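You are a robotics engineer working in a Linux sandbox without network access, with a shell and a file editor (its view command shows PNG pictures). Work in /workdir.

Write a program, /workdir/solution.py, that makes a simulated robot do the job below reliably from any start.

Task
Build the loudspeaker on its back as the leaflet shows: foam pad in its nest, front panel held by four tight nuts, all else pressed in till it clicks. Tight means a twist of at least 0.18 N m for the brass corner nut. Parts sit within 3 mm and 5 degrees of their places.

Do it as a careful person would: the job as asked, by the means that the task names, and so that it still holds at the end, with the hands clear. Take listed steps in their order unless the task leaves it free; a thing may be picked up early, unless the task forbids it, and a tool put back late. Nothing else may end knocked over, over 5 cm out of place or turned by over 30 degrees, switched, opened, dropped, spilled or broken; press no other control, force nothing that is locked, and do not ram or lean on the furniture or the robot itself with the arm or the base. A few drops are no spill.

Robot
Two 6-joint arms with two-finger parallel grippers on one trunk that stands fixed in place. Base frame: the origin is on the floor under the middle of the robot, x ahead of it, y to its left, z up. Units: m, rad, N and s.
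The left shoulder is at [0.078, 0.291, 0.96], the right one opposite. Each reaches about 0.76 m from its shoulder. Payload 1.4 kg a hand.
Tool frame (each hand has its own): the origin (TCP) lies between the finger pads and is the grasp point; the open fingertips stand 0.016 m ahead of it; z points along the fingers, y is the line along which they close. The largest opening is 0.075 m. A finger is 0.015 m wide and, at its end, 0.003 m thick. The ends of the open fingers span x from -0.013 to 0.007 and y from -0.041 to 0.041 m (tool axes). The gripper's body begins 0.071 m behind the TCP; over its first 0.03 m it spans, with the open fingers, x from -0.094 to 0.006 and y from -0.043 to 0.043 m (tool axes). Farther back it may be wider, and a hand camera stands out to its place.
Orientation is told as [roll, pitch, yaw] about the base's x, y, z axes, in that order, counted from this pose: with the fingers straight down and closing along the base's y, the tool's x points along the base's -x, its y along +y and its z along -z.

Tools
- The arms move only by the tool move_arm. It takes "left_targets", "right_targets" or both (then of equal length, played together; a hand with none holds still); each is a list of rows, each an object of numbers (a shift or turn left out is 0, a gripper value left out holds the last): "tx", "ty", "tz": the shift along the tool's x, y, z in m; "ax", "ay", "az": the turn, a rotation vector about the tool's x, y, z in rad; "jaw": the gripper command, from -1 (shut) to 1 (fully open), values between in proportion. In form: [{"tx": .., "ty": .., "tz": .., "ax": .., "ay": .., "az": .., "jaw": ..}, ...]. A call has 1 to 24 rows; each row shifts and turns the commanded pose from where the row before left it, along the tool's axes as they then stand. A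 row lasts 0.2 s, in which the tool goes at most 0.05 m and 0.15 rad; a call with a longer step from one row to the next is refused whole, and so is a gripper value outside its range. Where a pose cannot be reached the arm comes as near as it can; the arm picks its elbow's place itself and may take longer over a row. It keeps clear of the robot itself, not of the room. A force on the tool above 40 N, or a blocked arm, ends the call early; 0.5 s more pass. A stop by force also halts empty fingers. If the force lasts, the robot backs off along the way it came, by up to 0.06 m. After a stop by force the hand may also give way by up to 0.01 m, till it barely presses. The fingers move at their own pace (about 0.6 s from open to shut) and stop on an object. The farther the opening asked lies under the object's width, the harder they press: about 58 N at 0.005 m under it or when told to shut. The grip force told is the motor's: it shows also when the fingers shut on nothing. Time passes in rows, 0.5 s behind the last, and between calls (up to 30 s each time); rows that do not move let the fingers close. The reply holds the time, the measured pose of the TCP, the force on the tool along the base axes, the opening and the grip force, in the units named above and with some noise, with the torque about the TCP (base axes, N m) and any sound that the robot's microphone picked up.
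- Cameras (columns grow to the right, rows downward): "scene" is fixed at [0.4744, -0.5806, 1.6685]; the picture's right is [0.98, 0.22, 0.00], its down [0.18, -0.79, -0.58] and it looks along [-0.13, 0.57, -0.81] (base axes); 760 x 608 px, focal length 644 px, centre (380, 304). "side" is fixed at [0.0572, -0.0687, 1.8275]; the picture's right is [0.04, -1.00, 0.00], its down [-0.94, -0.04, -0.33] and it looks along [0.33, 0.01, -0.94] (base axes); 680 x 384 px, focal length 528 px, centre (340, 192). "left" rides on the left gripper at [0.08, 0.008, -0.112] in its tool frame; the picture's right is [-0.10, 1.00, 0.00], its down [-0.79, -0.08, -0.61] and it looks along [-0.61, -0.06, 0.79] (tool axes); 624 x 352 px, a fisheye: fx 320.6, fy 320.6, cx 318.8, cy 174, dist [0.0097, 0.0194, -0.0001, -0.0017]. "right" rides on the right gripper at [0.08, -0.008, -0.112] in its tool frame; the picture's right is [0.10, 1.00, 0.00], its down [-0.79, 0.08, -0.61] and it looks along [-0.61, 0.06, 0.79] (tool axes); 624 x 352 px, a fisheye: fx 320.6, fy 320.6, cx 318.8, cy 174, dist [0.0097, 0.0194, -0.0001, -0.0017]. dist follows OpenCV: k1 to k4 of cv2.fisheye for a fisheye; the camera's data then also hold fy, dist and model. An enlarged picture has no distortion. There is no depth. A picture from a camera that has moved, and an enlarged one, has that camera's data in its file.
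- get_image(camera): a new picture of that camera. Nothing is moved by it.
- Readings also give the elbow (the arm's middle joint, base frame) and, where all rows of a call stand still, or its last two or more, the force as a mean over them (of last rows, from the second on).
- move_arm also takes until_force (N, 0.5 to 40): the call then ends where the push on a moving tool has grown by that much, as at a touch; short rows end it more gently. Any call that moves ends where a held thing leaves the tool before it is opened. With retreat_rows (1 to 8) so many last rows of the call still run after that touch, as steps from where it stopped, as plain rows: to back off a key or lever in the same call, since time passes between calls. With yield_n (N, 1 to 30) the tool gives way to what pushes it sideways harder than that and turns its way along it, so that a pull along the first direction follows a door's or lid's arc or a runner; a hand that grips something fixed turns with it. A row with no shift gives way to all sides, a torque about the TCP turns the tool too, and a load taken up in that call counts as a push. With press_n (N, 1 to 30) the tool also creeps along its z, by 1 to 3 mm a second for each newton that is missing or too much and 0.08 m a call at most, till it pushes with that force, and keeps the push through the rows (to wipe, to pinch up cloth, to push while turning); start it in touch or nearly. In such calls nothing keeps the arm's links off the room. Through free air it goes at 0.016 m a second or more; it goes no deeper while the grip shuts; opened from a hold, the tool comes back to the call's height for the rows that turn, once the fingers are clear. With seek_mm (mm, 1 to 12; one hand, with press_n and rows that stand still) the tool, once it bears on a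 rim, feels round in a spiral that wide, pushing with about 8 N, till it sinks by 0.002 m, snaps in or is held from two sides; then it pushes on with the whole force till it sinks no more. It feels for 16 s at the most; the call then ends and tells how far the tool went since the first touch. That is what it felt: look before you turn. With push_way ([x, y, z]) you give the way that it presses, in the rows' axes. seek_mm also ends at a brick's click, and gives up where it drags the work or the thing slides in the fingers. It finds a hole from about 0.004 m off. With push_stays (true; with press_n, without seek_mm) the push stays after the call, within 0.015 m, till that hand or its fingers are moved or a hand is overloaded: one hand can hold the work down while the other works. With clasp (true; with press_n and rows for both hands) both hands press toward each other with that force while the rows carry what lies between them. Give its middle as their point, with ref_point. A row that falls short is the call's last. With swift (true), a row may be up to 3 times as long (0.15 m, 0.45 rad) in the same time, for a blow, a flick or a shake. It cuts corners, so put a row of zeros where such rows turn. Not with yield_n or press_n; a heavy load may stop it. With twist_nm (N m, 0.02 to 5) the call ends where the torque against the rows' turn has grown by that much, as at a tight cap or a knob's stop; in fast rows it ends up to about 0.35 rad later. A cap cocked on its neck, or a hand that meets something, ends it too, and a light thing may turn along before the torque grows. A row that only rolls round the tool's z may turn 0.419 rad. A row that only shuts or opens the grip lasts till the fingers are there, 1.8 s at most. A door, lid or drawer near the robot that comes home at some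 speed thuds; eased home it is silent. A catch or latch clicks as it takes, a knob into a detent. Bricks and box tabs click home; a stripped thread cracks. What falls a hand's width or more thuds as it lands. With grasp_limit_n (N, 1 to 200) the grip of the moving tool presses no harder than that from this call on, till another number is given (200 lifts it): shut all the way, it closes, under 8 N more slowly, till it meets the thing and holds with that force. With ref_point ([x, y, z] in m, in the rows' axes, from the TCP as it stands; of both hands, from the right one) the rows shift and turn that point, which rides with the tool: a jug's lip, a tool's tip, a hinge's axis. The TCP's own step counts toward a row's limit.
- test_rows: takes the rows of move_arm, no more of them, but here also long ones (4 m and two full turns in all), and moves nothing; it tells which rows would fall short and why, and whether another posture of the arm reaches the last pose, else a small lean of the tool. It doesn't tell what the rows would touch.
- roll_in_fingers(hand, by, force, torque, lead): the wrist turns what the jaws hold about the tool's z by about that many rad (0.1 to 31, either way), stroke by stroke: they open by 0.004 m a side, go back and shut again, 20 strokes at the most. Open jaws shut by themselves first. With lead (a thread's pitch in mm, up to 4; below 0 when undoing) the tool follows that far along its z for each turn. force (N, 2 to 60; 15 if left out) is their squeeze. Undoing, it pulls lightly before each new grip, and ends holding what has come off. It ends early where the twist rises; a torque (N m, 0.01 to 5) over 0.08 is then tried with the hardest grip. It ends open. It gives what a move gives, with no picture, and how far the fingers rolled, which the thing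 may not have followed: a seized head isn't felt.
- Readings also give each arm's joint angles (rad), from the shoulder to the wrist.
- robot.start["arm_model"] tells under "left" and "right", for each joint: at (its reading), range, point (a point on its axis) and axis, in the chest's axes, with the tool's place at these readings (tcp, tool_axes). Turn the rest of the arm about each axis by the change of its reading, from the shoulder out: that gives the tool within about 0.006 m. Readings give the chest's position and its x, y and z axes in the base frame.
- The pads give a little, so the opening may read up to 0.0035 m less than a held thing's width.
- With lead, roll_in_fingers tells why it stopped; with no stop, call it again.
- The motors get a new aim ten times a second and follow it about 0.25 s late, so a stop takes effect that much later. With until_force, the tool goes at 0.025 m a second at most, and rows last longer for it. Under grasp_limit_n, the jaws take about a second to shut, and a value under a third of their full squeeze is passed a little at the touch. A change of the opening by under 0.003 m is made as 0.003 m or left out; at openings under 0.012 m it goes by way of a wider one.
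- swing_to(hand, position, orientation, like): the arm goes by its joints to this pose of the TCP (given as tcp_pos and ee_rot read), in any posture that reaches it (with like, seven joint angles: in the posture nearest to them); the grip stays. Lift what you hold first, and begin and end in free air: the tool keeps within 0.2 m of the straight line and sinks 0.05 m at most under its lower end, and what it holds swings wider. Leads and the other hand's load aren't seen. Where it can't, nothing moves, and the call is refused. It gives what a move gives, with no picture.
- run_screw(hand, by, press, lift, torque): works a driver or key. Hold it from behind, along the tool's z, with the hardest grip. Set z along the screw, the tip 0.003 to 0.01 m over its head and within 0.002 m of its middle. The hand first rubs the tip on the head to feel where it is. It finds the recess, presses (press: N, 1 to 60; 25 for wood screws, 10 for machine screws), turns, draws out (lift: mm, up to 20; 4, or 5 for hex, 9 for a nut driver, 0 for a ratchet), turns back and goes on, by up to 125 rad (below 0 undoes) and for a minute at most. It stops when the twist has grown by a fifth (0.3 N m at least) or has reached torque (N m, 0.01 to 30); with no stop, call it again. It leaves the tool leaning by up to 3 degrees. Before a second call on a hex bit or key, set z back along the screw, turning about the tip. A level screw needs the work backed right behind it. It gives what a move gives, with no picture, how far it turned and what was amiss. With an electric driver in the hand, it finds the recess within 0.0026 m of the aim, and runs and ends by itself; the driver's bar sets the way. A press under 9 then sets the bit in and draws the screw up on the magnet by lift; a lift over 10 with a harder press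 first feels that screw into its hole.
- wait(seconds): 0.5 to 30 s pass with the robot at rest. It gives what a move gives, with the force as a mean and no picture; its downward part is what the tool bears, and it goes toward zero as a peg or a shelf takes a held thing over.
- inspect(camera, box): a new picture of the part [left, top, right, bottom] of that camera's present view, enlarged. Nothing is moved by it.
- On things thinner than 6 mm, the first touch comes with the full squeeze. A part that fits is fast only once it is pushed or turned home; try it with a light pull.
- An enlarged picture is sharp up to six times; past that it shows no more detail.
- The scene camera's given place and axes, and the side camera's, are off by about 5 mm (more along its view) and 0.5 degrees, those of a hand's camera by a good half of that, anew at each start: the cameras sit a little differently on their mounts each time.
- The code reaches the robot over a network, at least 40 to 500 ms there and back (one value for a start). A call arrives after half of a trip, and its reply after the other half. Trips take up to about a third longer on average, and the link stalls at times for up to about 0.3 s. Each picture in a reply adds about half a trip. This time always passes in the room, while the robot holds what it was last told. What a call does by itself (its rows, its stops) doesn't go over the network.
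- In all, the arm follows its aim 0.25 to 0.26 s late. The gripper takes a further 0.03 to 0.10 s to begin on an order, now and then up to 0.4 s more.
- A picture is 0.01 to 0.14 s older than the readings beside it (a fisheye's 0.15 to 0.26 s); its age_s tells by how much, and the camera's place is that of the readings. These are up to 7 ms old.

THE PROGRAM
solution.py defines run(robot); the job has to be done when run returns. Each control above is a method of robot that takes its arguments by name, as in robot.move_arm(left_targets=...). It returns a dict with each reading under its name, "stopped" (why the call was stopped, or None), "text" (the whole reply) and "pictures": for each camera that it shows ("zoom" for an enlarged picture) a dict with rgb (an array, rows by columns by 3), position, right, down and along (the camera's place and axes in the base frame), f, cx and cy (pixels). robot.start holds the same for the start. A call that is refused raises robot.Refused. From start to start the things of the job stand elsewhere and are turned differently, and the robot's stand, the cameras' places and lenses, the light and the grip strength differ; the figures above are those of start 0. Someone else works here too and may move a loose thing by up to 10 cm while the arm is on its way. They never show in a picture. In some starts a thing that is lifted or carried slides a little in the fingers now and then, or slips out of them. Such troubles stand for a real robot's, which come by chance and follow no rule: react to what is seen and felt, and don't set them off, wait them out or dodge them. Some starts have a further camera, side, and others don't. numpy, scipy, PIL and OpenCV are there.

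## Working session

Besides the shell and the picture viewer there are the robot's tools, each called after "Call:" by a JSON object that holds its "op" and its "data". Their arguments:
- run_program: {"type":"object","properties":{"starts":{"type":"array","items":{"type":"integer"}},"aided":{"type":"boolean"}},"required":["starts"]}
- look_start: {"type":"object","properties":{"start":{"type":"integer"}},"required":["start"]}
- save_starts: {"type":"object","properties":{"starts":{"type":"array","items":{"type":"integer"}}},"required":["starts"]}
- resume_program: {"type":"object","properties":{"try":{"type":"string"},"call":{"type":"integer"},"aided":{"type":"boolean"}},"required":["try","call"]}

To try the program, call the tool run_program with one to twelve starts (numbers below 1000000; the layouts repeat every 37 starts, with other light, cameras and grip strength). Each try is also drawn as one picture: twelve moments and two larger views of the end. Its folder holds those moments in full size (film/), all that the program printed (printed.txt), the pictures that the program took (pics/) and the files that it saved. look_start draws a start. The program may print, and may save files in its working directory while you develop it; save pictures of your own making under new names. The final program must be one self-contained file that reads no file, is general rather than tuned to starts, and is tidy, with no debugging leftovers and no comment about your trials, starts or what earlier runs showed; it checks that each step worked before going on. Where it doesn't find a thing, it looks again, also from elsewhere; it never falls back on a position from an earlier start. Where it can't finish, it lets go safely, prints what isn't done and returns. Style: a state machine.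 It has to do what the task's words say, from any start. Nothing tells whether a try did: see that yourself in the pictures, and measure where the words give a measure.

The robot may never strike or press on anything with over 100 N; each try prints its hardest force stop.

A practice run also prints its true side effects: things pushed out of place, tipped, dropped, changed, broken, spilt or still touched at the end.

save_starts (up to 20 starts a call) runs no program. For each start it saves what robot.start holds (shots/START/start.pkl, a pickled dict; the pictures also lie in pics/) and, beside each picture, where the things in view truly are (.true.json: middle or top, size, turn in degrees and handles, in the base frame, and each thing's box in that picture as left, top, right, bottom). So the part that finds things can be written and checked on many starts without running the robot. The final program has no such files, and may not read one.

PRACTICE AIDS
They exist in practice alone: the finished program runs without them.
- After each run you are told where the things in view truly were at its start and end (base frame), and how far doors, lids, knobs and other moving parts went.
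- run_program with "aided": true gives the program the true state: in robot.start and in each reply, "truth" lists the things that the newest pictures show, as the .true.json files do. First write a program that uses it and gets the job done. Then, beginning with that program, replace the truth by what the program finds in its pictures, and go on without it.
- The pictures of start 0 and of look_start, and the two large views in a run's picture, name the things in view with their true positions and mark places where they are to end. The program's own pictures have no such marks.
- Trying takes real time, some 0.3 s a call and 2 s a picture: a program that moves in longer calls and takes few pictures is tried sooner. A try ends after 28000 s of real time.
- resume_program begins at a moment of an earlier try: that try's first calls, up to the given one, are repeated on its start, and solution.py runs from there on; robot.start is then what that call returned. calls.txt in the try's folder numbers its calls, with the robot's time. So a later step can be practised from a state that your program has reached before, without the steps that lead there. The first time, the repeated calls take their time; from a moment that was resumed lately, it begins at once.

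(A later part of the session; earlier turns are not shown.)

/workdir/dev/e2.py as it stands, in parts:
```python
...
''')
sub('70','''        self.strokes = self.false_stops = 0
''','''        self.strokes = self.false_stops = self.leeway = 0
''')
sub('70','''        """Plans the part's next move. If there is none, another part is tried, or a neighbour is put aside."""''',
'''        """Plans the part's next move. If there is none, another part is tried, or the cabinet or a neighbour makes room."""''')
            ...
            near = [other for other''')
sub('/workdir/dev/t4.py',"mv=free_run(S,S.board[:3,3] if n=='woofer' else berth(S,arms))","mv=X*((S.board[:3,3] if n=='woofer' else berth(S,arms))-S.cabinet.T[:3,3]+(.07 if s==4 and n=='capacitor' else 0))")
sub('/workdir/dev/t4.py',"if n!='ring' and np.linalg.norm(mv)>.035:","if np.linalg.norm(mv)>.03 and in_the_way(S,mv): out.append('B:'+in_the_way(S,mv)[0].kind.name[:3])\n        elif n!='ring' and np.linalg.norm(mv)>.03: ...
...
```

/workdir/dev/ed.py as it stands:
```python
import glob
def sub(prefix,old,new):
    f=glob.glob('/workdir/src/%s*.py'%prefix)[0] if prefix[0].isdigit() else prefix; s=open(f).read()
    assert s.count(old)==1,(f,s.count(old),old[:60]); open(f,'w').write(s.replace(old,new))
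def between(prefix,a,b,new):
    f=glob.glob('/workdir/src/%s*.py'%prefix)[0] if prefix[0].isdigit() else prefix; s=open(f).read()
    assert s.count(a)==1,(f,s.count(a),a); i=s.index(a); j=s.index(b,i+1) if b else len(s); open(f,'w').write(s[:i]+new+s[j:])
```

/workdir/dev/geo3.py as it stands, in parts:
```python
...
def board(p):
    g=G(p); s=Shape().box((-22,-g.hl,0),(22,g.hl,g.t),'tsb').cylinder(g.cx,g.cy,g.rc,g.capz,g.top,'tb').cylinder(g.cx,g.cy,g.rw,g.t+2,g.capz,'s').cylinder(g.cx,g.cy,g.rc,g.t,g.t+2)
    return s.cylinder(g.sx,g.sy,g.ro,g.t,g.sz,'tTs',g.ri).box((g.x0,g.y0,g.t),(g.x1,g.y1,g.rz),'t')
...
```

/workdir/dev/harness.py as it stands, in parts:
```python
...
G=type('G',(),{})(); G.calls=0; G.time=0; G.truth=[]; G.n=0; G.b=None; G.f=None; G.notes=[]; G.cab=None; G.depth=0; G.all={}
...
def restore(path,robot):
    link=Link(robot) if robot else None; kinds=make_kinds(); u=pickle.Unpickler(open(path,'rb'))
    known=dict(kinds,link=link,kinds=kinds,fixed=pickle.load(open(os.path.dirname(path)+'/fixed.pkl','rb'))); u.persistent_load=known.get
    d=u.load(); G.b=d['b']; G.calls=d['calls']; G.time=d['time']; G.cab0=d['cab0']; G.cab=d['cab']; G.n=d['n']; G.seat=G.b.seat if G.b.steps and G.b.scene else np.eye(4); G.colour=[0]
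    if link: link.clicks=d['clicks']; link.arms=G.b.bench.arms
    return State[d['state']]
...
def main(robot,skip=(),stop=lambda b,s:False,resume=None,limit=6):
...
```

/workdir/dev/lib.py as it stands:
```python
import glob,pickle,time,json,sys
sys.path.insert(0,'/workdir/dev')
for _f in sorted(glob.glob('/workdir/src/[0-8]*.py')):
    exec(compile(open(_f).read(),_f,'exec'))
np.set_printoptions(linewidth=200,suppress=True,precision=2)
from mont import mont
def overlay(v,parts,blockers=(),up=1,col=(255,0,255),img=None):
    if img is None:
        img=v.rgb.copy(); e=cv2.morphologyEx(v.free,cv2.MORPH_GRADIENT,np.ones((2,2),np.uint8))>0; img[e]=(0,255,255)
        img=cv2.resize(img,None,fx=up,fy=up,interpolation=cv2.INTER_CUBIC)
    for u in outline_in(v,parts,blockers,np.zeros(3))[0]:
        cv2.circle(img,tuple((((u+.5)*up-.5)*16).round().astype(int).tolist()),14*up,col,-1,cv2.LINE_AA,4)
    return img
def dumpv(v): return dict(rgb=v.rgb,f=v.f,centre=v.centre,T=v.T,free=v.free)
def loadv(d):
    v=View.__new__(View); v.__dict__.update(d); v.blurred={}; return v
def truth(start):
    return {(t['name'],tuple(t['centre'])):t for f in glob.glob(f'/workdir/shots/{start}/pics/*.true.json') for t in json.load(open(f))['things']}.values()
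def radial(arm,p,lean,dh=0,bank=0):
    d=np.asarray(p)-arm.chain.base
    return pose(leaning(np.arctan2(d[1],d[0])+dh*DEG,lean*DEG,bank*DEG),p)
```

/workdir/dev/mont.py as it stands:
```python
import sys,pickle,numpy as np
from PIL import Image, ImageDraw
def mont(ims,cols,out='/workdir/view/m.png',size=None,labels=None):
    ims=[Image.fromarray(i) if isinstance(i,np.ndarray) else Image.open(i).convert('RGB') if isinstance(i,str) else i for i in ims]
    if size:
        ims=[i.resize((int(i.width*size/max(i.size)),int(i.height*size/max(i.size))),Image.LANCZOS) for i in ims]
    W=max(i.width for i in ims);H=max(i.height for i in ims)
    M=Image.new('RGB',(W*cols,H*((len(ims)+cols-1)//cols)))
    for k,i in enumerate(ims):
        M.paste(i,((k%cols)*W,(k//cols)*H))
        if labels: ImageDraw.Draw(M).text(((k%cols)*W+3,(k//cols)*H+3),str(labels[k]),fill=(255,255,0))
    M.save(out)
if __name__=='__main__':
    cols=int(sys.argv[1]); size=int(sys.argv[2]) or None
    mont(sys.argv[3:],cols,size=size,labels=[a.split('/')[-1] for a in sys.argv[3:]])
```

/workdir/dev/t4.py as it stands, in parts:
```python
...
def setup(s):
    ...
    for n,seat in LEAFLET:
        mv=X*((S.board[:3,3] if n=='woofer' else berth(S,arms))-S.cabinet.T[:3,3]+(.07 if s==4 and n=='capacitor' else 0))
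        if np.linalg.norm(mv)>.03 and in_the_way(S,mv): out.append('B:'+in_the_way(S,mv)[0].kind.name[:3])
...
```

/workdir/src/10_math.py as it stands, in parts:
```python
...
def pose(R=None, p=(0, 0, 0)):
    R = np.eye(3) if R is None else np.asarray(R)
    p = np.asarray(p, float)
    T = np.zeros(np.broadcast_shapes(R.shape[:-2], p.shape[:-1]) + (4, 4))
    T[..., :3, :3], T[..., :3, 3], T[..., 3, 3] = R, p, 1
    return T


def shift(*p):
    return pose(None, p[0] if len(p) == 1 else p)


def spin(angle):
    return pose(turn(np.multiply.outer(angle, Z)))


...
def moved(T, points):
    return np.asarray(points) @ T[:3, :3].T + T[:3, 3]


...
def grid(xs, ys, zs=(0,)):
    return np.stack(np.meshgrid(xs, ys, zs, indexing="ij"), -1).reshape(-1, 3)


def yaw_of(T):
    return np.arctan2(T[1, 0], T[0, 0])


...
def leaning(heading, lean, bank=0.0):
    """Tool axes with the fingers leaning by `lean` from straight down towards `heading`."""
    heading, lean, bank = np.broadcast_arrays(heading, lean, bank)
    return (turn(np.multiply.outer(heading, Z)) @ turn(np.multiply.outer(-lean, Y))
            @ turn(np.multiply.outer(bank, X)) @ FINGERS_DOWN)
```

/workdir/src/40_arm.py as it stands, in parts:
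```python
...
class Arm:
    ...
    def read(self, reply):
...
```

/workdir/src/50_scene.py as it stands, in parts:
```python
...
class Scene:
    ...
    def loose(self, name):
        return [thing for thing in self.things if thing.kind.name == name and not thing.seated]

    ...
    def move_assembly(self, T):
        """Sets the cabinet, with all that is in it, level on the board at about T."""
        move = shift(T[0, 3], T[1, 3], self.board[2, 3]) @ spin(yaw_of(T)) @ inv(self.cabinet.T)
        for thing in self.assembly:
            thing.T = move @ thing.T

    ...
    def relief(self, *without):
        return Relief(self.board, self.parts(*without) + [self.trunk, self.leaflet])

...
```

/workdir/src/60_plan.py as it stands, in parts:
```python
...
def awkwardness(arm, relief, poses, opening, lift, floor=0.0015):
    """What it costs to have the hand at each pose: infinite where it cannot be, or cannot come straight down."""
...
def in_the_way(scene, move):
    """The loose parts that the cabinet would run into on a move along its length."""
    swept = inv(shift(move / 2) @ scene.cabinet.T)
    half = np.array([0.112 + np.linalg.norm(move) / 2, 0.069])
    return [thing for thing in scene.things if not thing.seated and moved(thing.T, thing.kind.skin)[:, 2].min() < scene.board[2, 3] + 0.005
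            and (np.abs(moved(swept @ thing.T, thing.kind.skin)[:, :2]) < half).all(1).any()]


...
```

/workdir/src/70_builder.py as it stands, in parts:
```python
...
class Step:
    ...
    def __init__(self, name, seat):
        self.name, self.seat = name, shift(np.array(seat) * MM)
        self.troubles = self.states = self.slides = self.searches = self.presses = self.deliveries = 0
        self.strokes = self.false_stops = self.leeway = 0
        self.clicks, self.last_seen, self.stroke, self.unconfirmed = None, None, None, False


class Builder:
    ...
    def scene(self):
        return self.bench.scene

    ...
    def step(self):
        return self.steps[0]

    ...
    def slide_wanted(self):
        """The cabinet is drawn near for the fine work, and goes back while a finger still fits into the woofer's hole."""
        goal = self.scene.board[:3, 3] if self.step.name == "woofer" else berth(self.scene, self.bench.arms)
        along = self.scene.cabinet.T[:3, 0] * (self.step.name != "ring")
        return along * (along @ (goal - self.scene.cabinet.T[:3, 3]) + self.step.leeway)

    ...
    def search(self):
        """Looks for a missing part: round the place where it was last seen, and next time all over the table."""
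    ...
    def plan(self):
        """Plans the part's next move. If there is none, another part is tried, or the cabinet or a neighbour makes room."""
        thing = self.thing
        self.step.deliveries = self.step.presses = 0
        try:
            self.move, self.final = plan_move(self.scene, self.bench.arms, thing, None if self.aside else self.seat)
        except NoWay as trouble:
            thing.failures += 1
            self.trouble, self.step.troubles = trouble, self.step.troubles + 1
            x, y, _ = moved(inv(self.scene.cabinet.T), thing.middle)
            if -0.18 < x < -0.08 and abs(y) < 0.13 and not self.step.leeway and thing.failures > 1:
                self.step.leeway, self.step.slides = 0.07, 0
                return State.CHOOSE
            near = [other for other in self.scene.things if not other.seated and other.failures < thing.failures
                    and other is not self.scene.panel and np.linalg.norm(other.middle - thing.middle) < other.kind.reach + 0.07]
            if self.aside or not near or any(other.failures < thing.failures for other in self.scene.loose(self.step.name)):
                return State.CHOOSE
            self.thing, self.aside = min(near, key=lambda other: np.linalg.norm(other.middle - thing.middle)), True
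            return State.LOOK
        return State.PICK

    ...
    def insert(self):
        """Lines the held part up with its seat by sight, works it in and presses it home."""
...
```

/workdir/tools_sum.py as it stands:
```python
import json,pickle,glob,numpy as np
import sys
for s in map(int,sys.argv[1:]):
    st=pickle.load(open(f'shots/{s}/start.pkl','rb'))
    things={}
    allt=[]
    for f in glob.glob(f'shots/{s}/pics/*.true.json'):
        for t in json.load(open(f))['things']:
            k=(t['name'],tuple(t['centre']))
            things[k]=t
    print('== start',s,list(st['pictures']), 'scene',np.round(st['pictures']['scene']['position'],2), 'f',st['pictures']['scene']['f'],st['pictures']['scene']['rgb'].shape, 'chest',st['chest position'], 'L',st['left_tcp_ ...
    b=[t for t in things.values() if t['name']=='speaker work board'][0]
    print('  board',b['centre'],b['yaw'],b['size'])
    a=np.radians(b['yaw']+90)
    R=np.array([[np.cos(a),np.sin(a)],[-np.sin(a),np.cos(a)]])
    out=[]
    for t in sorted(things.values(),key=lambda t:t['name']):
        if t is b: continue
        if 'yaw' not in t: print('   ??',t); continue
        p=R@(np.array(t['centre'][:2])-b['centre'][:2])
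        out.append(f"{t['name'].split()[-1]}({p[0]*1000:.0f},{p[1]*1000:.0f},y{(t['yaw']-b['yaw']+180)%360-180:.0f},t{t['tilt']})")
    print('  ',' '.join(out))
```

```bash
cd /workdir/dev && python3 -c "
import json;print(json.load(open('/workdir/shots/4/pics/000_scene.json')))" | cut -c1-400; cat > t5.py <<'EOF'
from t4 import *
arms,S,W=setup(4)
t=S.loose('capacitor')[0]; k=t.kind; c=t.middle
g=grid(range(0,360,5),range(-50,51,5),range(-20,21,5))
R=leaning(*(g.T*DEG)); pad=np.array([-1,0,11])*MM; P=pose(R,c-R@pad)
for shove in (0,.035):
    S.move_assembly(shift(shove,0,0)@W); relief=S.relief(t)
    for op in (.027,.043):
      ok=np.isfinite(awkwardness(arms[0],relief,P,op,.035))|np.isfinite(awkwardness(arms[1],relief,P,op,.035))
      print(shove,op,' '.join('%d:%d'%(h,(ok&(g[:,0]==h)).sum()) for h in range(0,360,5) if (ok&(g[:,0]==h)).any()))
EOF
export OMP_NUM_THREADS=1; python3 t5.py; cd ..; for s in $(seq 0 19); do python3 tools_sum.py $s | tr '\n' ' ' | python3 -c "
import sys,re
l=sys.stdin.read(); b=float(re.search(r'board \[([\d.]+)',l)[1])*1000
print($s,int(b),*[(n,int(b)+int(x),y) for n,x,y in re.findall(r'(\w+)\((-?\d+),(-?\d+)',l) if b+int(x)<245])"; done
```

```text
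{'position': [-0.0243, 0.1135, 1.877], 'right': [-0.1821, -0.9833, 0.0], 'down': [-0.9592, 0.1776, -0.22], 'along': [0.2163, -0.0401, -0.9755], 'f': 811.0, 'cx': 380.0, 'cy': 304.0, 'age_s': 0.059}
0 0.027 
0 0.043 
0.035 0.027 
0.035 0.043 
0 476
1 476
2 476
3 376 ('capacitor', 235, '196')
4 326 ('capacitor', 189, '77') ('nut', 221, '-130') ('nut', 221, '-188') ('nut', 221, '-246') ('nut', 221, '-304') ('board', 225, '385')
5 426
6 476
7 426
8 426
9 476
10 476
11 526
12 526
13 426
14 376 ('capacitor', 232, '201') ('nut', 238, '-176') ('nut', 238, '-227') ('board', 233, '379')
15 376 ('board', 221, '360')
16 426
17 476
18 426
19 376
```

```bash
cd /workdir/dev && cat > t5.py <<'EOF'
from t4 import *
arms,S,W=setup(4)
t=S.loose('capacitor')[0]; k=t.kind; c=t.middle
g=grid(range(0,360,10),range(-50,61,10),range(-30,31,10))
R=leaning(*(g.T*DEG)); pad=np.array([0,0,13])*MM
for shove in (0,.035):
    S.move_assembly(shift(shove,0,0)@W); relief=S.relief(t)
    for dy,op in ((-.024,0),(0,0),(0,.022),(.02,.027),(.04,.027),(.06,.027),(.04,.043),(.06,.043)):
      P=pose(R,c+dy*Y-R@pad)
      ok=np.isfinite(awkwardness(arms[0],relief,P,op,.035))|np.isfinite(awkwardness(arms[1],relief,P,op,.035))
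      print(shove,dy,op,' '.join('%d:%d'%(h,(ok&(g[:,0]==h)).sum()) for h in range(0,360,10) if (ok&(g[:,0]==h)).any()))
EOF
export OMP_NUM_THREADS=1; python3 t5.py; ls ../runs | grep start4; python3 mont.py 2 600 ../shots/4/pics/000_left.png ../shots/4/pics/000_side.png
```

```text
0 -0.024 0 
0 0 0 10:1 90:3
0 0 0.022 
0 0.02 0.027 20:1
0 0.04 0.027 0:1 10:1
0 0.06 0.027 0:1 10:1
0 0.04 0.043 
0 0.06 0.043 0:1
0.035 -0.024 0 
0.035 0 0 10:1 20:1 40:1 60:1 90:3
0.035 0 0.022 40:1
0.035 0.02 0.027 10:1 20:2 40:1
0.035 0.04 0.027 0:1 10:1
0.035 0.06 0.027 0:1 10:1
0.035 0.04 0.043 10:1
0.035 0.06 0.043 0:1
024_start4
028_start4
030_start4
```

View /workdir/view/m.png

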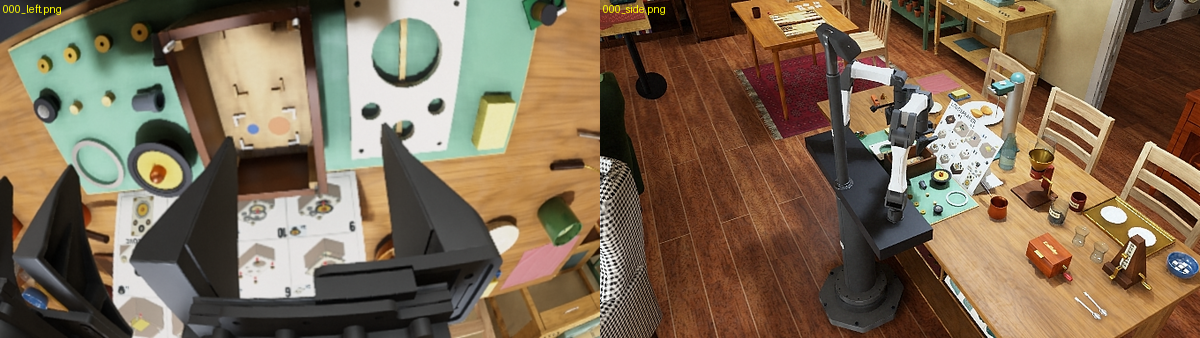

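```bash
cd /workdir/dev && cat > e4.py <<'EOF'
from ed import *
sub('70',"self.strokes = self.false_stops = self.leeway = 0","self.strokes = self.false_stops = 0")
sub('70',"another part is tried, or the cabinet or a neighbour makes room.","another part is tried, or a neighbour is put aside.")
between('70','            x, y, _ = moved(inv(self.scene.cabinet.T), thing.middle)','            near = [other','')
sub('70',"return along * (along @ (goal - self.scene.cabinet.T[:3, 3]) + self.step.leeway)","return along * (along @ (goal - self.scene.cabinet.T[:3, 3]))")
sub('60','''    return [thing for thing in scene.things if not thing.seated and moved(thing.T, thing.kind.skin)[:, 2].min() < scene.board[2, 3] + 0.005
            and (np.abs(moved(swept @ thing.T, thing.kind.skin)[:, :2]) < half).all(1).any()]''','''    skins = {thing: moved(swept @ thing.T, thing.kind.skin) for thing in scene.things if not thing.seated}
    return [thing for thing, skin in skins.items() if skin[:, 2].min() < 0.005 and (np.abs(skin[:, :2]) < half).all(1).any()]''')
sub('/workdir/dev/t4.py',"+(.07 if s==4 and n=='capacitor' else 0)","")
EOF
python3 e4.py; python3 names.py | grep -v "unused local"; cd ..
cat > solution.py <<'EOF'
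import sys; sys.path.insert(0,'/workdir/dev')
import harness
def run(robot): harness.main(robot,skip=('crossover','capacitor','foam',4,6,'tube','tweeter'),limit=4,stop=lambda b,s:harness.G.time>1500)
EOF
```

```text
unused: ['run']
unused methods: ['survey', 'choose', 'slide', 'search', 'plan', 'check', 'stance', 'screw', 'tighten', 'recover', 'finish']
long lines: []
```

Call:
{"op": "run_program", "data": {"starts": [11,13,10], "aided": true}}

```text
start 11: the program ran to its end; ended at 664 s after 362 calls; force stops 0; side effects: none; picture: runs/039_start11/film.png
truly, at the start (base frame, m): yellow foam pad middle [0.601, 0.369, 0.784], turned -90.0 degrees; cream front panel middle [0.526, 0.222, 0.789], turned -90.0 degrees; green crossover board middle [0.379, 0.425, 0.785], turned 92.0 degrees; blue capacitor middle [0.376, 0.145, 0.779], turned -79.0 degrees; brass corner nut middle [0.421, -0.086, 0.776], turned -90.0 degrees; brass corner nut middle [0.421, -0.144, 0.776], turned -90.0 degrees; brass corner nut middle [0.421, -0.202, 0.776], turned -90.0 degrees; brass corner nut middle [0.421, -0.26, 0.776], turned -90.0 degrees; woofer middle [0.606, -0.116, 0.803], turned -90.0 degrees; silver trim ring middle [0.606, -0.256, 0.775], turned -90.0 degrees; tweeter middle [0.471, -0.071, 0.786], turned -70.0 degrees; grey port tube middle [0.383, -0.32, 0.784], turned -162.0 degrees; grey port tube middle [0.448, -0.164, 0.784], turned -156.0 degrees; speaker cabinet middle [0.526, 0.044, 0.823], turned -90.0 degrees; speaker work board middle [0.526, 0.044, 0.773], turned -90.0 degrees
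truly, at the end (base frame, m): yellow foam pad middle [0.601, 0.369, 0.784], turned -90.0 degrees; cream front panel middle [0.446, 0.046, 0.86], turned -88.0 degrees; green crossover board middle [0.379, 0.425, 0.785], turned 92.0 degrees; blue capacitor middle [0.376, 0.145, 0.779], turned -84.0 degrees; brass corner nut middle [0.542, 0.106, 0.87], turned 157.0 degrees; brass corner nut middle [0.545, -0.008, 0.876], turned -126.0 degrees; brass corner nut middle [0.421, -0.202, 0.776], turned -90.0 degrees; brass corner nut middle [0.421, -0.26, 0.776], turned -90.0 degrees; woofer middle [0.606, -0.116, 0.803], turned -90.0 degrees; silver trim ring middle [0.606, -0.256, 0.775], turned -90.0 degrees; tweeter middle [0.471, -0.071, 0.786], turned -70.0 degrees; grey port tube middle [0.383, -0.32, 0.784], turned -162.0 degrees; grey port tube middle [0.448, -0.165, 0.784], turned -162.0 degrees
truly, parts that move: lighter trigger slides from 0 (shut) to 3 (open) mm: -0 at the start, -0 to -0 on the way, -0 at the end; music box lid turns from 0 (shut) to 100 (open) degrees: -0 at the start, -0 to -0 on the way, -0 at the end
left: ['nut', 'tube', 'tube', 'tweeter', 'woofer', 'ring'] t 664 cpu 48 mem 184 nut:STANCE:Trouble nut:STANCE:Trouble nut:STANCE:Trouble nut:STANCE:Trouble nut:STANCE:Trouble

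start 13: the program ran to its end; ended at 861 s after 412 calls; force stops 0; side effects: none; picture: runs/039_start13/film.png
truly, at the start (base frame, m): yellow foam pad middle [0.501, 0.319, 0.784], turned -90.0 degrees; cream front panel middle [0.426, 0.172, 0.789], turned -90.0 degrees; green crossover board middle [0.277, 0.331, 0.785], turned 135.0 degrees; blue capacitor middle [0.488, 0.368, 0.779], turned 177.0 degrees; brass corner nut middle [0.305, -0.102, 0.776], turned 32.0 degrees; brass corner nut middle [0.321, -0.194, 0.776], turned -90.0 degrees; brass corner nut middle [0.321, -0.252, 0.776], turned -90.0 degrees; brass corner nut middle [0.321, -0.31, 0.776], turned -90.0 degrees; woofer middle [0.506, -0.166, 0.803], turned -90.0 degrees; silver trim ring middle [0.506, -0.306, 0.775], turned -90.0 degrees; tweeter middle [0.282, -0.398, 0.781], turned -27.0 degrees; grey port tube middle [0.508, -0.399, 0.78], turned -90.0 degrees; grey port tube middle [0.418, -0.416, 0.773], turned -129.0 degrees; speaker cabinet middle [0.426, -0.006, 0.823], turned -90.0 degrees; speaker work board middle [0.426, -0.006, 0.773], turned -90.0 degrees; loudspeaker leaflet middle [0.678, -0.1, 0.893], turned -90.0 degrees
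truly, at the end (base frame, m): yellow foam pad middle [0.501, 0.319, 0.784], turned -90.0 degrees; cream front panel middle [0.401, -0.005, 0.86], turned -91.0 degrees; green crossover board middle [0.277, 0.331, 0.785], turned 135.0 degrees; blue capacitor middle [0.488, 0.368, 0.779], turned 174.0 degrees; brass corner nut middle [0.498, 0.05, 0.87], turned -122.0 degrees; brass corner nut middle [0.497, -0.064, 0.873], turned -17.0 degrees; brass corner nut middle [0.321, -0.252, 0.776], turned -90.0 degrees; brass corner nut middle [0.321, -0.31, 0.776], turned -90.0 degrees; woofer middle [0.506, -0.166, 0.803], turned -90.0 degrees; silver trim ring middle [0.506, -0.306, 0.775], turned -90.0 degrees; tweeter middle [0.282, -0.398, 0.781], turned -26.0 degrees; grey port tube middle [0.503, -0.4, 0.779], turned -145.0 degrees; grey port tube middle [0.418, -0.416, 0.773], turned -129.0 degrees
truly, parts that move: lighter trigger slides from 0 (shut) to 3 (open) mm: -0 at the start, -0 to -0 on the way, -0 at the end
left: ['nut', 'tube', 'tube', 'tweeter', 'woofer', 'ring'] t 861 cpu 43 mem 190 nut:SCREW:Trouble nut:STANCE:Trouble nut:STANCE:Trouble nut:STANCE:Trouble nut:STANCE:Trouble

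start 10: the program ran to its end; ended at 806 s after 432 calls; force stops 0; side effects: none; picture: runs/039_start10/film.png
truly, at the start (base frame, m): yellow foam pad middle [0.551, 0.269, 0.784], turned -90.0 degrees; cream front panel middle [0.476, 0.122, 0.789], turned -90.0 degrees; green crossover board middle [0.336, 0.301, 0.785], turned 78.0 degrees; blue capacitor middle [0.328, 0.211, 0.779], turned -33.0 degrees; brass corner nut middle [0.371, -0.161, 0.776], turned 164.0 degrees; brass corner nut middle [0.371, -0.244, 0.776], turned -90.0 degrees; brass corner nut middle [0.371, -0.302, 0.776], turned -90.0 degrees; brass corner nut middle [0.371, -0.36, 0.776], turned -90.0 degrees; woofer middle [0.556, -0.216, 0.803], turned -90.0 degrees; silver trim ring middle [0.556, -0.356, 0.775], turned -90.0 degrees; tweeter middle [0.33, -0.005, 0.786], turned -91.0 degrees; grey port tube middle [0.448, -0.271, 0.79], turned -90.0 degrees; grey port tube middle [0.495, -0.448, 0.78], turned -78.0 degrees; speaker cabinet middle [0.476, -0.056, 0.823], turned -90.0 degrees; speaker work board middle [0.476, -0.056, 0.773], turned -90.0 degrees
truly, at the end (base frame, m): yellow foam pad middle [0.551, 0.269, 0.784], turned -90.0 degrees; cream front panel middle [0.398, -0.05, 0.86], turned -89.0 degrees; green crossover board middle [0.336, 0.301, 0.785], turned 78.0 degrees; blue capacitor middle [0.328, 0.211, 0.779], turned -33.0 degrees; brass corner nut middle [0.494, 0.008, 0.87], turned 87.0 degrees; brass corner nut middle [0.369, -0.24, 0.776], turned -89.0 degrees; brass corner nut middle [0.371, -0.302, 0.776], turned -90.0 degrees; brass corner nut middle [0.371, -0.36, 0.776], turned -90.0 degrees; woofer middle [0.556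, -0.216, 0.803], turned -90.0 degrees; silver trim ring middle [0.556, -0.356, 0.775], turned -90.0 degrees; tweeter middle [0.376, -0.494, 0.775], turned -166.0 degrees; grey port tube middle [0.448, -0.271, 0.79], turned -90.0 degrees; grey port tube middle [0.49, -0.45, 0.779], turned -130.0 degrees
truly, parts that move: lighter trigger slides from 0 (shut) to 3 (open) mm: -0 at the start, -0 to -0 on the way, -0 at the end; music box lid turns from 0 (shut) to 100 (open) degrees: -0 at the start, -0 to -0 on the way, -0 at the end
left: ['nut', 'tube', 'tube', 'tweeter', 'woofer', 'ring'] t 806 cpu 44 mem 185 panel:INSERT:Stopped nut:INSERT:Trouble nut:INSERT:Trouble nut:INSERT:Trouble nut:INSERT:Trouble
```

```bash
cd /workdir; grep -v -E "^ +(jaw|trim|search|cal |fingers|!)" runs/039_start11/log.txt | sed -n '3,24p' | cut -c1-150; for s in 11 13; do dev/sc 039_start$s | sed -n '/^STANCE/,$p' | cut -c1-330 | head -42; done
```

```text
   stock cpu 30
SLIDE panel c50 t69 u36 r110
   cabinet 0.69/198 [-0.6 0.5 -0.0] [0.6 3.1 -2.1] total [-0.9 0.3 -2.1] true [0.0 0.0 -1570.8] #1
   haul 2.0 [0.6 -3.0 7.2 -4.2 -18.8 -3.4] F [ 6.4 -2.4 -1.1]
   haul 1.9 [-1.6 -2.6 4.2 0.2 -8.4 -4.1] F [ 6.6 -2.2 -0.1]
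   haul 2.1 [-3.0 -2.7 2.2 1.4 4.8 -7.1] F [ 5.8 -1.6 -0.8]
   haul 2.4 [-4.2 -3.0 1.1 -0.5 4.9 -3.1] F [ 6.2 -1.8  0.3]
   haul 2.9 [-4.1 -3.5 0.2 -0.6 5.1 -5.0] F [ 5.9 -0.9 -0.2]
   haul 3.3 [-3.2 -3.0 0.4 -3.6 2.1 -8.8] F [ 5.5 -1.4  1.5]
   haul 3.7 [-2.2 -3.5 0.6 -7.5 0.1 -6.6] F [ 5.5 -1.5  1.4]
   haul 3.9 [0.1 -3.3 1.0 -9.3 -4.8 -9.3] F [ 5.6 -1.4 -0.7]
   haul 3.9 [0.8 -3.7 1.2 -9.2 -6.6 -9.1] F [ 5.4 -1.3  0.3]
   haul 3.8 [0.2 -3.6 0.8 -9.2 -8.4 -10.9] F [ 6.2 -1.5 -0.1]
   haul 3.8 [-0.2 -3.5 0.8 -9.3 -8.3 -10.9] F [ 6.4 -0.4  0.9]
   haul 3.8 [-0.3 -3.7 0.4 -6.5 -7.8 -8.8] F [ 5.7 -0.6  2.2]
   haul 3.9 [-0.2 -3.6 0.4 -8.5 -7.9 -8.8] F [5.3 0.1 2.2]
   cabinet 0.65/132 [2.1 -1.9 0.6] [-0.0 0.5 16.8] total [-78.6 0.7 14.7] true [-79.0 0.0 -1553.3] #2
LOOK panel c71 t129 u36 r198
   see panel l -120/-10/-0 0.89 moved [0.0 -1.1 -0.5] 0.4deg tilt 0 err [-1.1 1.1 0.5] y-90 t0 #3
PLAN panel c75 t135 u36 r203
   plan panel left 3.0 final -0/10/0 0/10/0 G [-38.7 56.5 14.7] open [49.0 49.0]
PICK panel c75 t135 u36 r203
STANCE c150 cab.78(0,-1,0,-4) h6.1 cab.66(1,0,-1,2) h6.8 cab.59(-1,2,0,0) h6.2 l(35,0,38,-24,-87) 
SCREW c162 cab.59(0,0,0,1) t(1,-2,14)+.05 b(1,0,17)w50 
SCREW c167 cab.59(-1,-1,0,1) t(2,-3,17)+.04 b(2,1,18)w50 
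SCREW c171 cab.58(0,0,0,2) t(1,-1,14)+.05 b(3,2,18)w50 
SCREW c178 cab.58(-1,0,0,-1) t(2,4,11)+.04 b(3,1,18)w50 
SCREW c184 cab.58(0,0,0,2) t(2,-2,16)+.05 b(2,1,17)w50 
SCREW c191 cab.59(0,-1,0,-2) t(1,1,12)+.01 b(2,1,17)w50 
SCREW c198 cab.58(0,0,0,-1) t(1,0,13)+.04 b(5,2,18)w50 
SCREW c204 cab.57(0,0,0,-1) t(1,1,14)+.08 b(2,1,15)w50 
SCREW c210 cab.59(-1,0,0,0) t(1,3,12)+.06 b(2,2,15)w50 
SCREW c216 cab.59(-1,1,0,7) t(1,1,13)+.02 b(3,2,14)w50 
SCREW c222 cab.59(-1,0,0,-1) t(1,1,12)+.08 b(2,3,14)w50 
SCREW c229 cab.59(0,0,0,2) t(1,2,10)+.05 b(1,2,13)w50 
SCREW c234 cab.59(-1,0,0,5) t(1,2,10)+.05 b(1,1,12)w50 
SCREW c240 cab.59(-1,0,0,-2) t(1,-1,12)+.02 b(1,2,13)w50 
SCREW c244 cab.59(-1,0,0,2) t(1,1,11)+.04 b(2,2,12)w50 
SCREW c250 cab.59(0,0,0,0) t(3,4,10)+.07 b(1,2,10)w50 
SCREW c256 cab.60(-1,0,0,0) t(2,1,8)+.05 b(1,1,11)w50 
SCREW c261 cab.57(-2,0,0,1) t(1,1,10)+.22 
TIGHTEN c267 cab.55(-4,1,0,3) h0.4 T+0.17 T-0.05 T+0.36 
LOOK c282 see.61 
PLAN c287 nut right 1.8 relay to [-89.1 -438.4 
PICK c287 see.35 see.56 
SET_DOWN c296 held.33 
LOOK c305 see.48 
PLAN c307 nut right 4.4 final -16/35/0 31/34/0 G 
PICK c307 see.58 see.63 
INSERT c319 held.66 cab.63(-4,0,1,-9) cab.49(-10,-1,1,-12) stud.33 held.70 cab.38(-10,0,1,23) p32/35/-1(-0.4 -0.8 5.3) cab.45(-18,-1,1,1) L.32(-14.72 -8.65 -6.2) 
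STANCE c332 !!Trouble('the cabinet is not where it was') 
RECOVER c336 
STANCE c340 !!Trouble('the cabinet is not where it was') 
RECOVER c342 
STANCE c346 !!Trouble('the cabinet is not where it was') 
RECOVER c348 
STANCE c352 !!Trouble('the cabinet is not where it was') 
RECOVER c354 
STANCE c358 !!Trouble('the cabinet is not where it was') 
FINISH c360 
STANCE c143 cab.79(1,-1,1,-4) h6.9 cab.62(0,1,0,0) h6.6 cab.60(0,1,1,2) h5.8 l(25,0,41,-32,-104) 
SCREW c156 cab.56(-1,0,1,-1) t(1,-2,14)+.06 b(1,3,18)w50 
SCREW c163 cab.58(0,0,1,2) t(1,-2,16)+.03 b(1,3,17)w50 
SCREW c168 cab.58(0,0,1,-1) t(1,0,13)+.09 b(0,4,17)w50 
SCREW c175 cab.59(0,0,0,0) t(1,-1,14)+.06 b(2,3,16)w50 
SCREW c182 cab.57(0,0,1,-3) t(1,0,15)+.07 b(1,3,14)w50 
SCREW c189 cab.58(0,0,1,-1) t(2,0,14)+.06 b(2,3,16)w50 
SCREW c195 cab.56(0,0,0,-2) t(2,-2,14)+.06 b(2,2,15)w50 
SCREW c202 cab.57(0,0,1,-2) t(2,-1,12)+.05 b(3,1,14)w50 
SCREW c209 cab.57(0,-1,1,0) t(2,0,10)+.07 b(1,2,14)w50 
SCREW c216 cab.57(0,0,1,-2) t(2,-1,14)+.06 b(2,2,13)w50 
SCREW c221 cab.57(-1,0,1,0) t(2,-1,13)+.05 b(2,2,13)w50 
SCREW c226 cab.58(0,0,1,2) t(2,-1,13)+.07 b(1,2,13)w50 
SCREW c231 cab.57(0,0,1,-1) t(1,-2,9)+.06 b(1,2,12)w50 
SCREW c238 cab.57(0,0,1,4) t(2,-1,13)+.05 b(1,1,13)w50 
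SCREW c245 cab.56(0,0,1,-2) t(1,-2,11)+.04 b(1,1,10)w50 
SCREW c249 cab.56(0,0,1,-1) TQ t(1,-2,11)+.02 
TIGHTEN c256 cab.56(0,1,1,-1) h-0.1 T+0.15 T-0.02 T+0.44 
LOOK c268 see.69 
PLAN c274 nut right 2.6 final -75/-10/0 149/-10/0 G 
PICK c274 see.63 see.52 
INSERT c281 held.42 cab.66(0,2,1,8) cab.67(0,0,1,1) stud.00 held.42 cab.71(1,-1,0,-3) p149/-10/1(-1.5 0.5 5.6) cab.72(0,1,0,-1) L.48(1.47 -1.56 -5.7) 
STANCE c295 cab.57(1,-1,1,-4) h6.2 cab.63(0,-2,1,0) h5.6 cab.76(2,-1,0,2) h5.8 r(25,0,102,32,-38) 
SCREW c307 cab.77(0,0,0,0) t(-3,3,17)+.03 b(-1,4,21)w50 
SCREW c314 cab.75(0,0,0,1) t(-3,3,15)+.08 b(0,4,20)w50 
SCREW c320 cab.77(0,0,0,-1) t(-4,4,14)+.03 b(-2,5,20)w50 
SCREW c326 cab.79(1,0,1,3) t(-3,3,14)+.06 b(-1,4,20)w50 
SCREW c333 cab.78(0,0,0,0) t(-2,2,14)+.04 b(-2,1,20)w50 
SCREW c340 cab.80(0,0,0,2) t(-3,2,12)+.03 b(-2,3,19)w50 
SCREW c347 cab.80(-1,0,1,-1) t(-3,3,15)+.04 b(-2,2,18)w50 
SCREW c354 cab.79(-2,0,0,3) t(-3,3,11)+.07 b(-2,2,18)w50 
SCREW c361 cab.72(-4,0,1,3) t(-3,3,14)+.03 b(-1,4,18)w50 
SCREW c368 cab.55(-6,0,1,16) 
STANCE c369 cab.11(-18,5,1,-19) h5.1 cab.39(-26,-2,1,-5) h-99.0 cab.30(-4,0,2,-2) h-99.0 r(25,0,107,32,-43) 
SCREW c381 !!Trouble('the cabinet is not where it was') 
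RECOVER c384 
STANCE c388 !!Trouble('the cabinet is not where it was') 
RECOVER c392 
STANCE c396 !!Trouble('the cabinet is not where it was') 
RECOVER c398 
STANCE c402 !!Trouble('the cabinet is not where it was') 
RECOVER c404 
```

```bash
cd /workdir && grep -E "cabinet" runs/039_start13/log.txt | tail -16 | head -10 | cut -c1-140;  grep -E "cabinet" runs/039_start11/log.txt | grep -v FAILED | grep -v TROUB | tail -7 | cut -c1-140; python3 - <<'EOF'
import re,subprocess,glob
def pics(s,idx):
    L=[l for l in open('/workdir/runs/039_start%d/log.txt'%s) if re.match(r' +cabinet \d',l)]
    return [glob.glob('/workdir/runs/039_start%d/my%03d_*.jpg'%(s,int(L[i].split('#')[1])))[0] for i in idx]
subprocess.run(['python3','dev/mont.py','3','500']+pics(13,[-9,-5,-4])+pics(11,[-6,-4,-3]))
EOF
```

```text
   cabinet 0.30/401 [-3.8 -0.3 1.5] [-3.0 -2.1 -2.3] total [19.4 -2.1 -18.3] true [-25.0 0.0 -1588.2] #75
   cabinet FAILED 0.25 #77
   TROUBLE Trouble('the cabinet is not where it was')
nut: the cabinet is not where it was
   cabinet FAILED 0.18 #78
   TROUBLE Trouble('the cabinet is not where it was')
nut: the cabinet is not where it was
   cabinet FAILED 0.15 #79
   TROUBLE Trouble('the cabinet is not where it was')
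nut: the cabinet is not where it was
   cabinet 0.38/296 [-10.4 0.0 0.6] [-2.7 1.9 23.3] total [-68.5 1.8 41.2] true [-79.0 2.0 -1535.9] #70
   cabinet 0.45/255 [-17.6 -1.2 0.9] [-1.8 5.3 1.3] total [-57.2 1.7 40.9] true [-80.0 2.0 -1535.9] #71
nut: the cabinet is not where it was
nut: the cabinet is not where it was
nut: the cabinet is not where it was
nut: the cabinet is not where it was
Not done: nut, tube, tube, tweeter, woofer, ring (the cabinet is not where it was)
```

View /workdir/view/m.png

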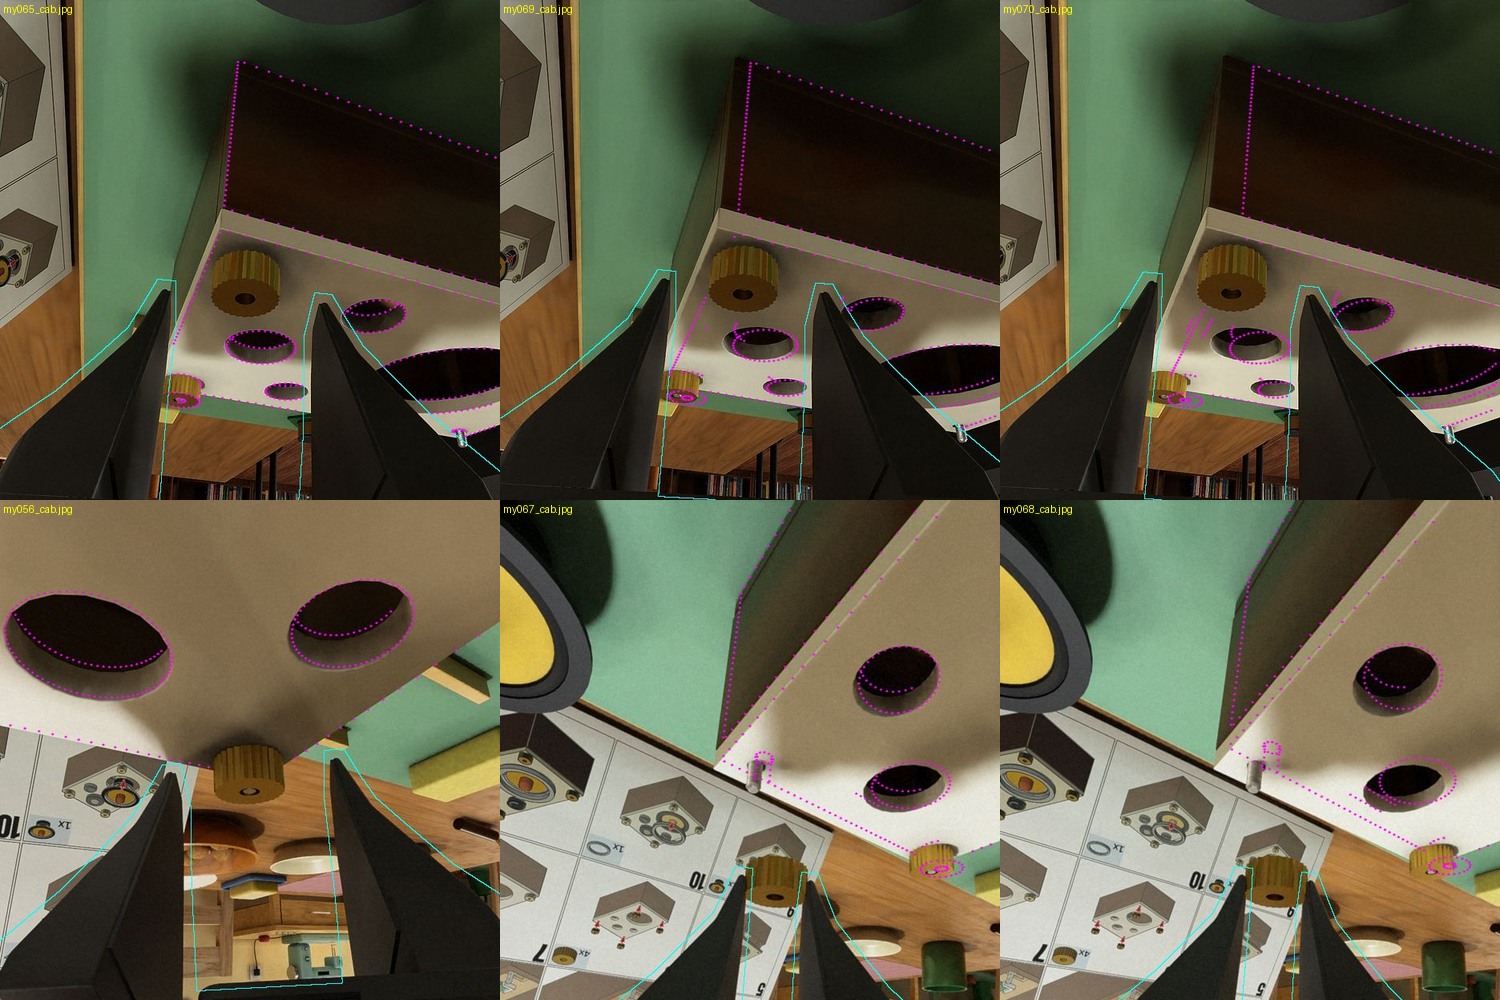

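```bash
cd /workdir/dev && export OMP_NUM_THREADS=1; python3 - <<'EOF'
import harness,glob
from harness import *
for f in sorted(glob.glob('/workdir/runs/039_start13/ck*.pkl'))[20::5]:
    restore(f,None); R=G.b.scene.cabinet.T[:3,:3]; print(f[-10:],'%.1e'%np.abs(R.T@R-np.eye(3)).max(),end='; ')
from ed import *
sub('50',"spin(yaw_of(T)) @ inv(self.cabinet.T)","spin(yaw_of(T)) @ np.linalg.inv(self.cabinet.T)")
EOF
cd ..; echo; grep -h "stroke" runs/039_start1[013]/log.txt | cut -c1-120;  dev/sc 039_start10 | grep -v "^SCREW" | cut -c1-330 | sed -n '2,32p'; grep -A3 "^TIGHTEN" runs/039_start11/log.txt | head -0; awk '/^TIGHTEN/{f=1} /^LOOK/{f=0} f' runs/039_start1[13]/log.txt | grep -E "tighten|jaw|trim" | cut -c1-150
```

```text
ck0221.pkl 1.5e-08; ck0249.pkl 4.7e-07; ck0295.pkl 3.0e-05; ck0333.pkl 3.8e-03; ck0368.pkl 1.2e-01; ck0392.pkl 8.6e-01; ck0408.pkl 8.6e-01; 
   stroke left [ 40.   0.  27. -33. -93.] drift [3.8 -1.1 3.2] [3.4 -1.5 3.3]
   stroke left [ 40.   0.  27. -36. -98.] drift [4.5 2.4 0.7] [2.8 -1.0 1.0]
   stroke left [ 35.   0.  38. -24. -87.] drift [0.3 -0.9 -0.0] [1.0 -1.2 -0.6]
   stroke left [  25.    0.   41.  -32. -104.] drift [1.2 -1.2 -0.6] [0.5 -0.0 -1.5]
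   stroke right [ 25.   0. 102.  32. -38.] drift [-2.0 2.7 0.5] [-2.4 1.0 0.7]
   stroke right [ 25.   0. 107.  32. -43.] drift [-11.4 4.1 -0.9] [-17.2 1.4 0.1]
SURVEY c0 search woofer 24 0.68[81.0 -160.7 32.1] 0.20[103.6 -137.3 40.7] search ring 24 0.73[80.4 -301.1 4.0] 0.33[76.6 148.6 61.6] search foam 24 0.78[75.3 325.4 13.2] 0.51[89.6 341.0 13.0] search crossover 24 0.50[-139.9 357.2 14.1] search tweeter 24 0.57[-146.3 51.3 15.1] search tube 24 0.45[24.6 -399.3 3.3] search capacitor
LOOK c50 see.89 
PLAN c53 panel left 3.4 final -0/20/0 0/20/0 G 
PICK c53 see.89 see.88 
INSERT c62 !!Stopped('stopped in row 5 (left hand): the held thing left the 
RECOVER c63 
LOOK c68 see.87 
PLAN c70 panel left 3.4 final -5/20/0 0/20/0 G 
PICK c70 see.89 see.89 
INSERT c79 held.69 cab.74(0,1,0,-3) held.72 cab.78(1,0,0,0) 
CHECK c102 see.88 
LOOK c107 see.64 
PLAN c112 tweeter right 1.4 relay to [-100.3 -441.0 
PICK c112 see.88 see.00 
SET_DOWN c126 held.68 
SLIDE c137 cab.64(0,-1,0,-3) cab.70(2,3,1,2) 
LOOK c158 see.69 
PLAN c162 nut right 4.1 final 90/35/-0 30/35/0 G 
PICK c162 see.56 see.70 
INSERT c171 held.46 cab.68(0,-2,0,-7) cab.68(0,0,0,-1) stud.48 held.62 cab.64(-1,0,0,1) p30/34/-1(0.5 0.2 5.5) cab.62(0,0,0,1) L.35(-10.83 -7.40 -5.8) 
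STANCE c184 cab.81(3,1,0,-5) h5.9 cab.75(0,-1,0,3) h6.5 cab.55(-4,2,-3,-2) h6.2 l(40,0,27,-33,-93) 
STANCE c317 cab.71(4,3,0,2) h-0.3 cab.78(-1,-4,0,-3) h0.5 cab.57(-3,1,-1,-2) h0.4 l(40,0,27,-36,-98) 
TIGHTEN c341 cab.65(2,1,0,1) h0.5 T+0.50 
LOOK c354 see.64 
PLAN c360 nut right 2.3 final -90/-10/0 137/-10/0 G 
PICK c360 see.62 see.55 
INSERT c369 held.48 cab.65(4,-2,-1,-3) cab.62(4,-2,-3,-1) stud.54 held.41 cab.56(10,-6,-5,0) p137/-13/1(0.8 -1.5 15.8) cab.52(27,-14,1,0) L.49(0.09 -2.02 -2.2) cab.49(70,-38,0,0) L.40(3.24 -2.39 -1.2) !!Trouble('the cabinet is not where it was') 
RECOVER c384 
INSERT c387 held.56 !!Trouble('the cabinet is not where it was') 
RECOVER c390 
INSERT c393 held.58 !!Trouble('the cabinet is not where it was') 
   trim 26/35/-0 [1.4 -1.9 0.1] -> [0.7 -0.2 0.1] 3 calls
   jaw 13 -> 21.8
   tighten 17/35/-0 [0.1 -0.4 9.9] w 21.6 F [ 3.3 -1.7 -0.1] Mz +0.170 lag [-5.2 -27.5 -4.0 -5.1 -26.5 -25.4]
   tighten 6/35/1 [-1.7 -0.3 9.5] w 20.4 F [ 2.5 -2.   0.6] Mz -0.050 lag [-4.6 -28.5 0.9 -16.0 -16.7 0.4]
   tighten -2/35/-0 [-1.4 0.0 9.5] w 20.2 F [ 1.7 -1.6  0.9] Mz +0.360 lag [-4.3 -28.0 0.7 -18.3 -29.7 -36.0]
   jaw 50 -> 50.2
   trim 18/25/0 [-0.2 0.0 0.2] -> [-0.2 0.0 0.2] 0 calls
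   jaw 13 -> 21.8
   tighten 9/25/0 [1.2 -0.2 10.4] w 21.6 F [ 2.6 -1.7  0.1] Mz +0.150 lag [-3.3 -31.1 11.0 -19.7 -21.9 -21.9]
   tighten -2/25/1 [0.2 -0.3 10.3] w 20.5 F [ 1.5 -0.1  1.2] Mz -0.020 lag [-5.4 -30.4 10.6 -21.8 -22.2 -5.8]
   tighten -10/25/0 [0.8 -0.7 10.2] w 20.2 F [ 1.4 -2.4  0.6] Mz +0.440 lag [-4.7 -30.3 10.7 -22.1 -30.8 -50.5]
   jaw 50 -> 50.2
```

```bash
cd /workdir && grep -l -i crack runs/*/log.txt runs/*/printed.txt 2>/dev/null; for f in runs/0{28,29,3?}_*/log.txt; do awk -v f=$f '/^TIGHTEN/{if(s)print substr(f,6,11),s; s=""} /^ +tighten/{split($2,a,"/"); for(i=1;i<=NF;i++){if($i=="Mz")m=$(i+1); if($i=="w")w=$(i+1)}; l=$NF; sub("]","",l); s=s (s?"":"lean" a[2]) " " m "(" int(l) "," w ")"} END{if(s)print substr(f,6,11),s}' $f; done | cut -c1-230 | head -40; grep -n -m3 -i "grasp_limit_n.*200" runs/039_start13/calls.txt | cut -c1-300; sed -n '258,262p' runs/039_start13/calls.txt | cut -c1-260
```

```text
037_start0/ lean-1 +0.070(-24,21.1) +0.150(-36,20.2) +0.470(-56,20.2)
037_start0/ lean40 +0.440(-43,20.8)
037_start0/ lean-0 +0.460(-56,20.5)
037_start10 lean-1 +0.500(68,21.1)
037_start10 lean45 +0.310(-41,20.7) +0.410(-39,20.7)
037_start11 lean6 +0.360(46,21.4)
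037_start11 lean45 +0.470(-49,20.4)
037_start11 lean0 +0.400(-49,20.4)
037_start13 lean-0 +0.500(-69,21.1)
037_start14 lean0 +0.370(-56,20.3)
037_start14 lean7 +0.510(-61,21.6)
037_start14 lean-0 +0.500(-62,21.3)
037_start14 lean25 +0.390(45,21.7)
037_start2/ lean-1 +0.430(-52,21.3)
037_start2/ lean41 +0.200(-26,21.7) +0.010(-15,20.6) +0.400(-38,20.3)
039_start10 lean39 +0.500(-46,21.5)
039_start11 lean35 +0.170(-25,21.6) -0.050(0,20.4) +0.360(-36,20.2)
039_start13 lean25 +0.150(-21,21.6) -0.020(-5,20.5) +0.440(-50,20.2)
258 551.4 s move_arm
259 553.6 s move_arm
260 555.4 s move_arm
261 555.7 s inspect
262 557.1 s move_arm
```

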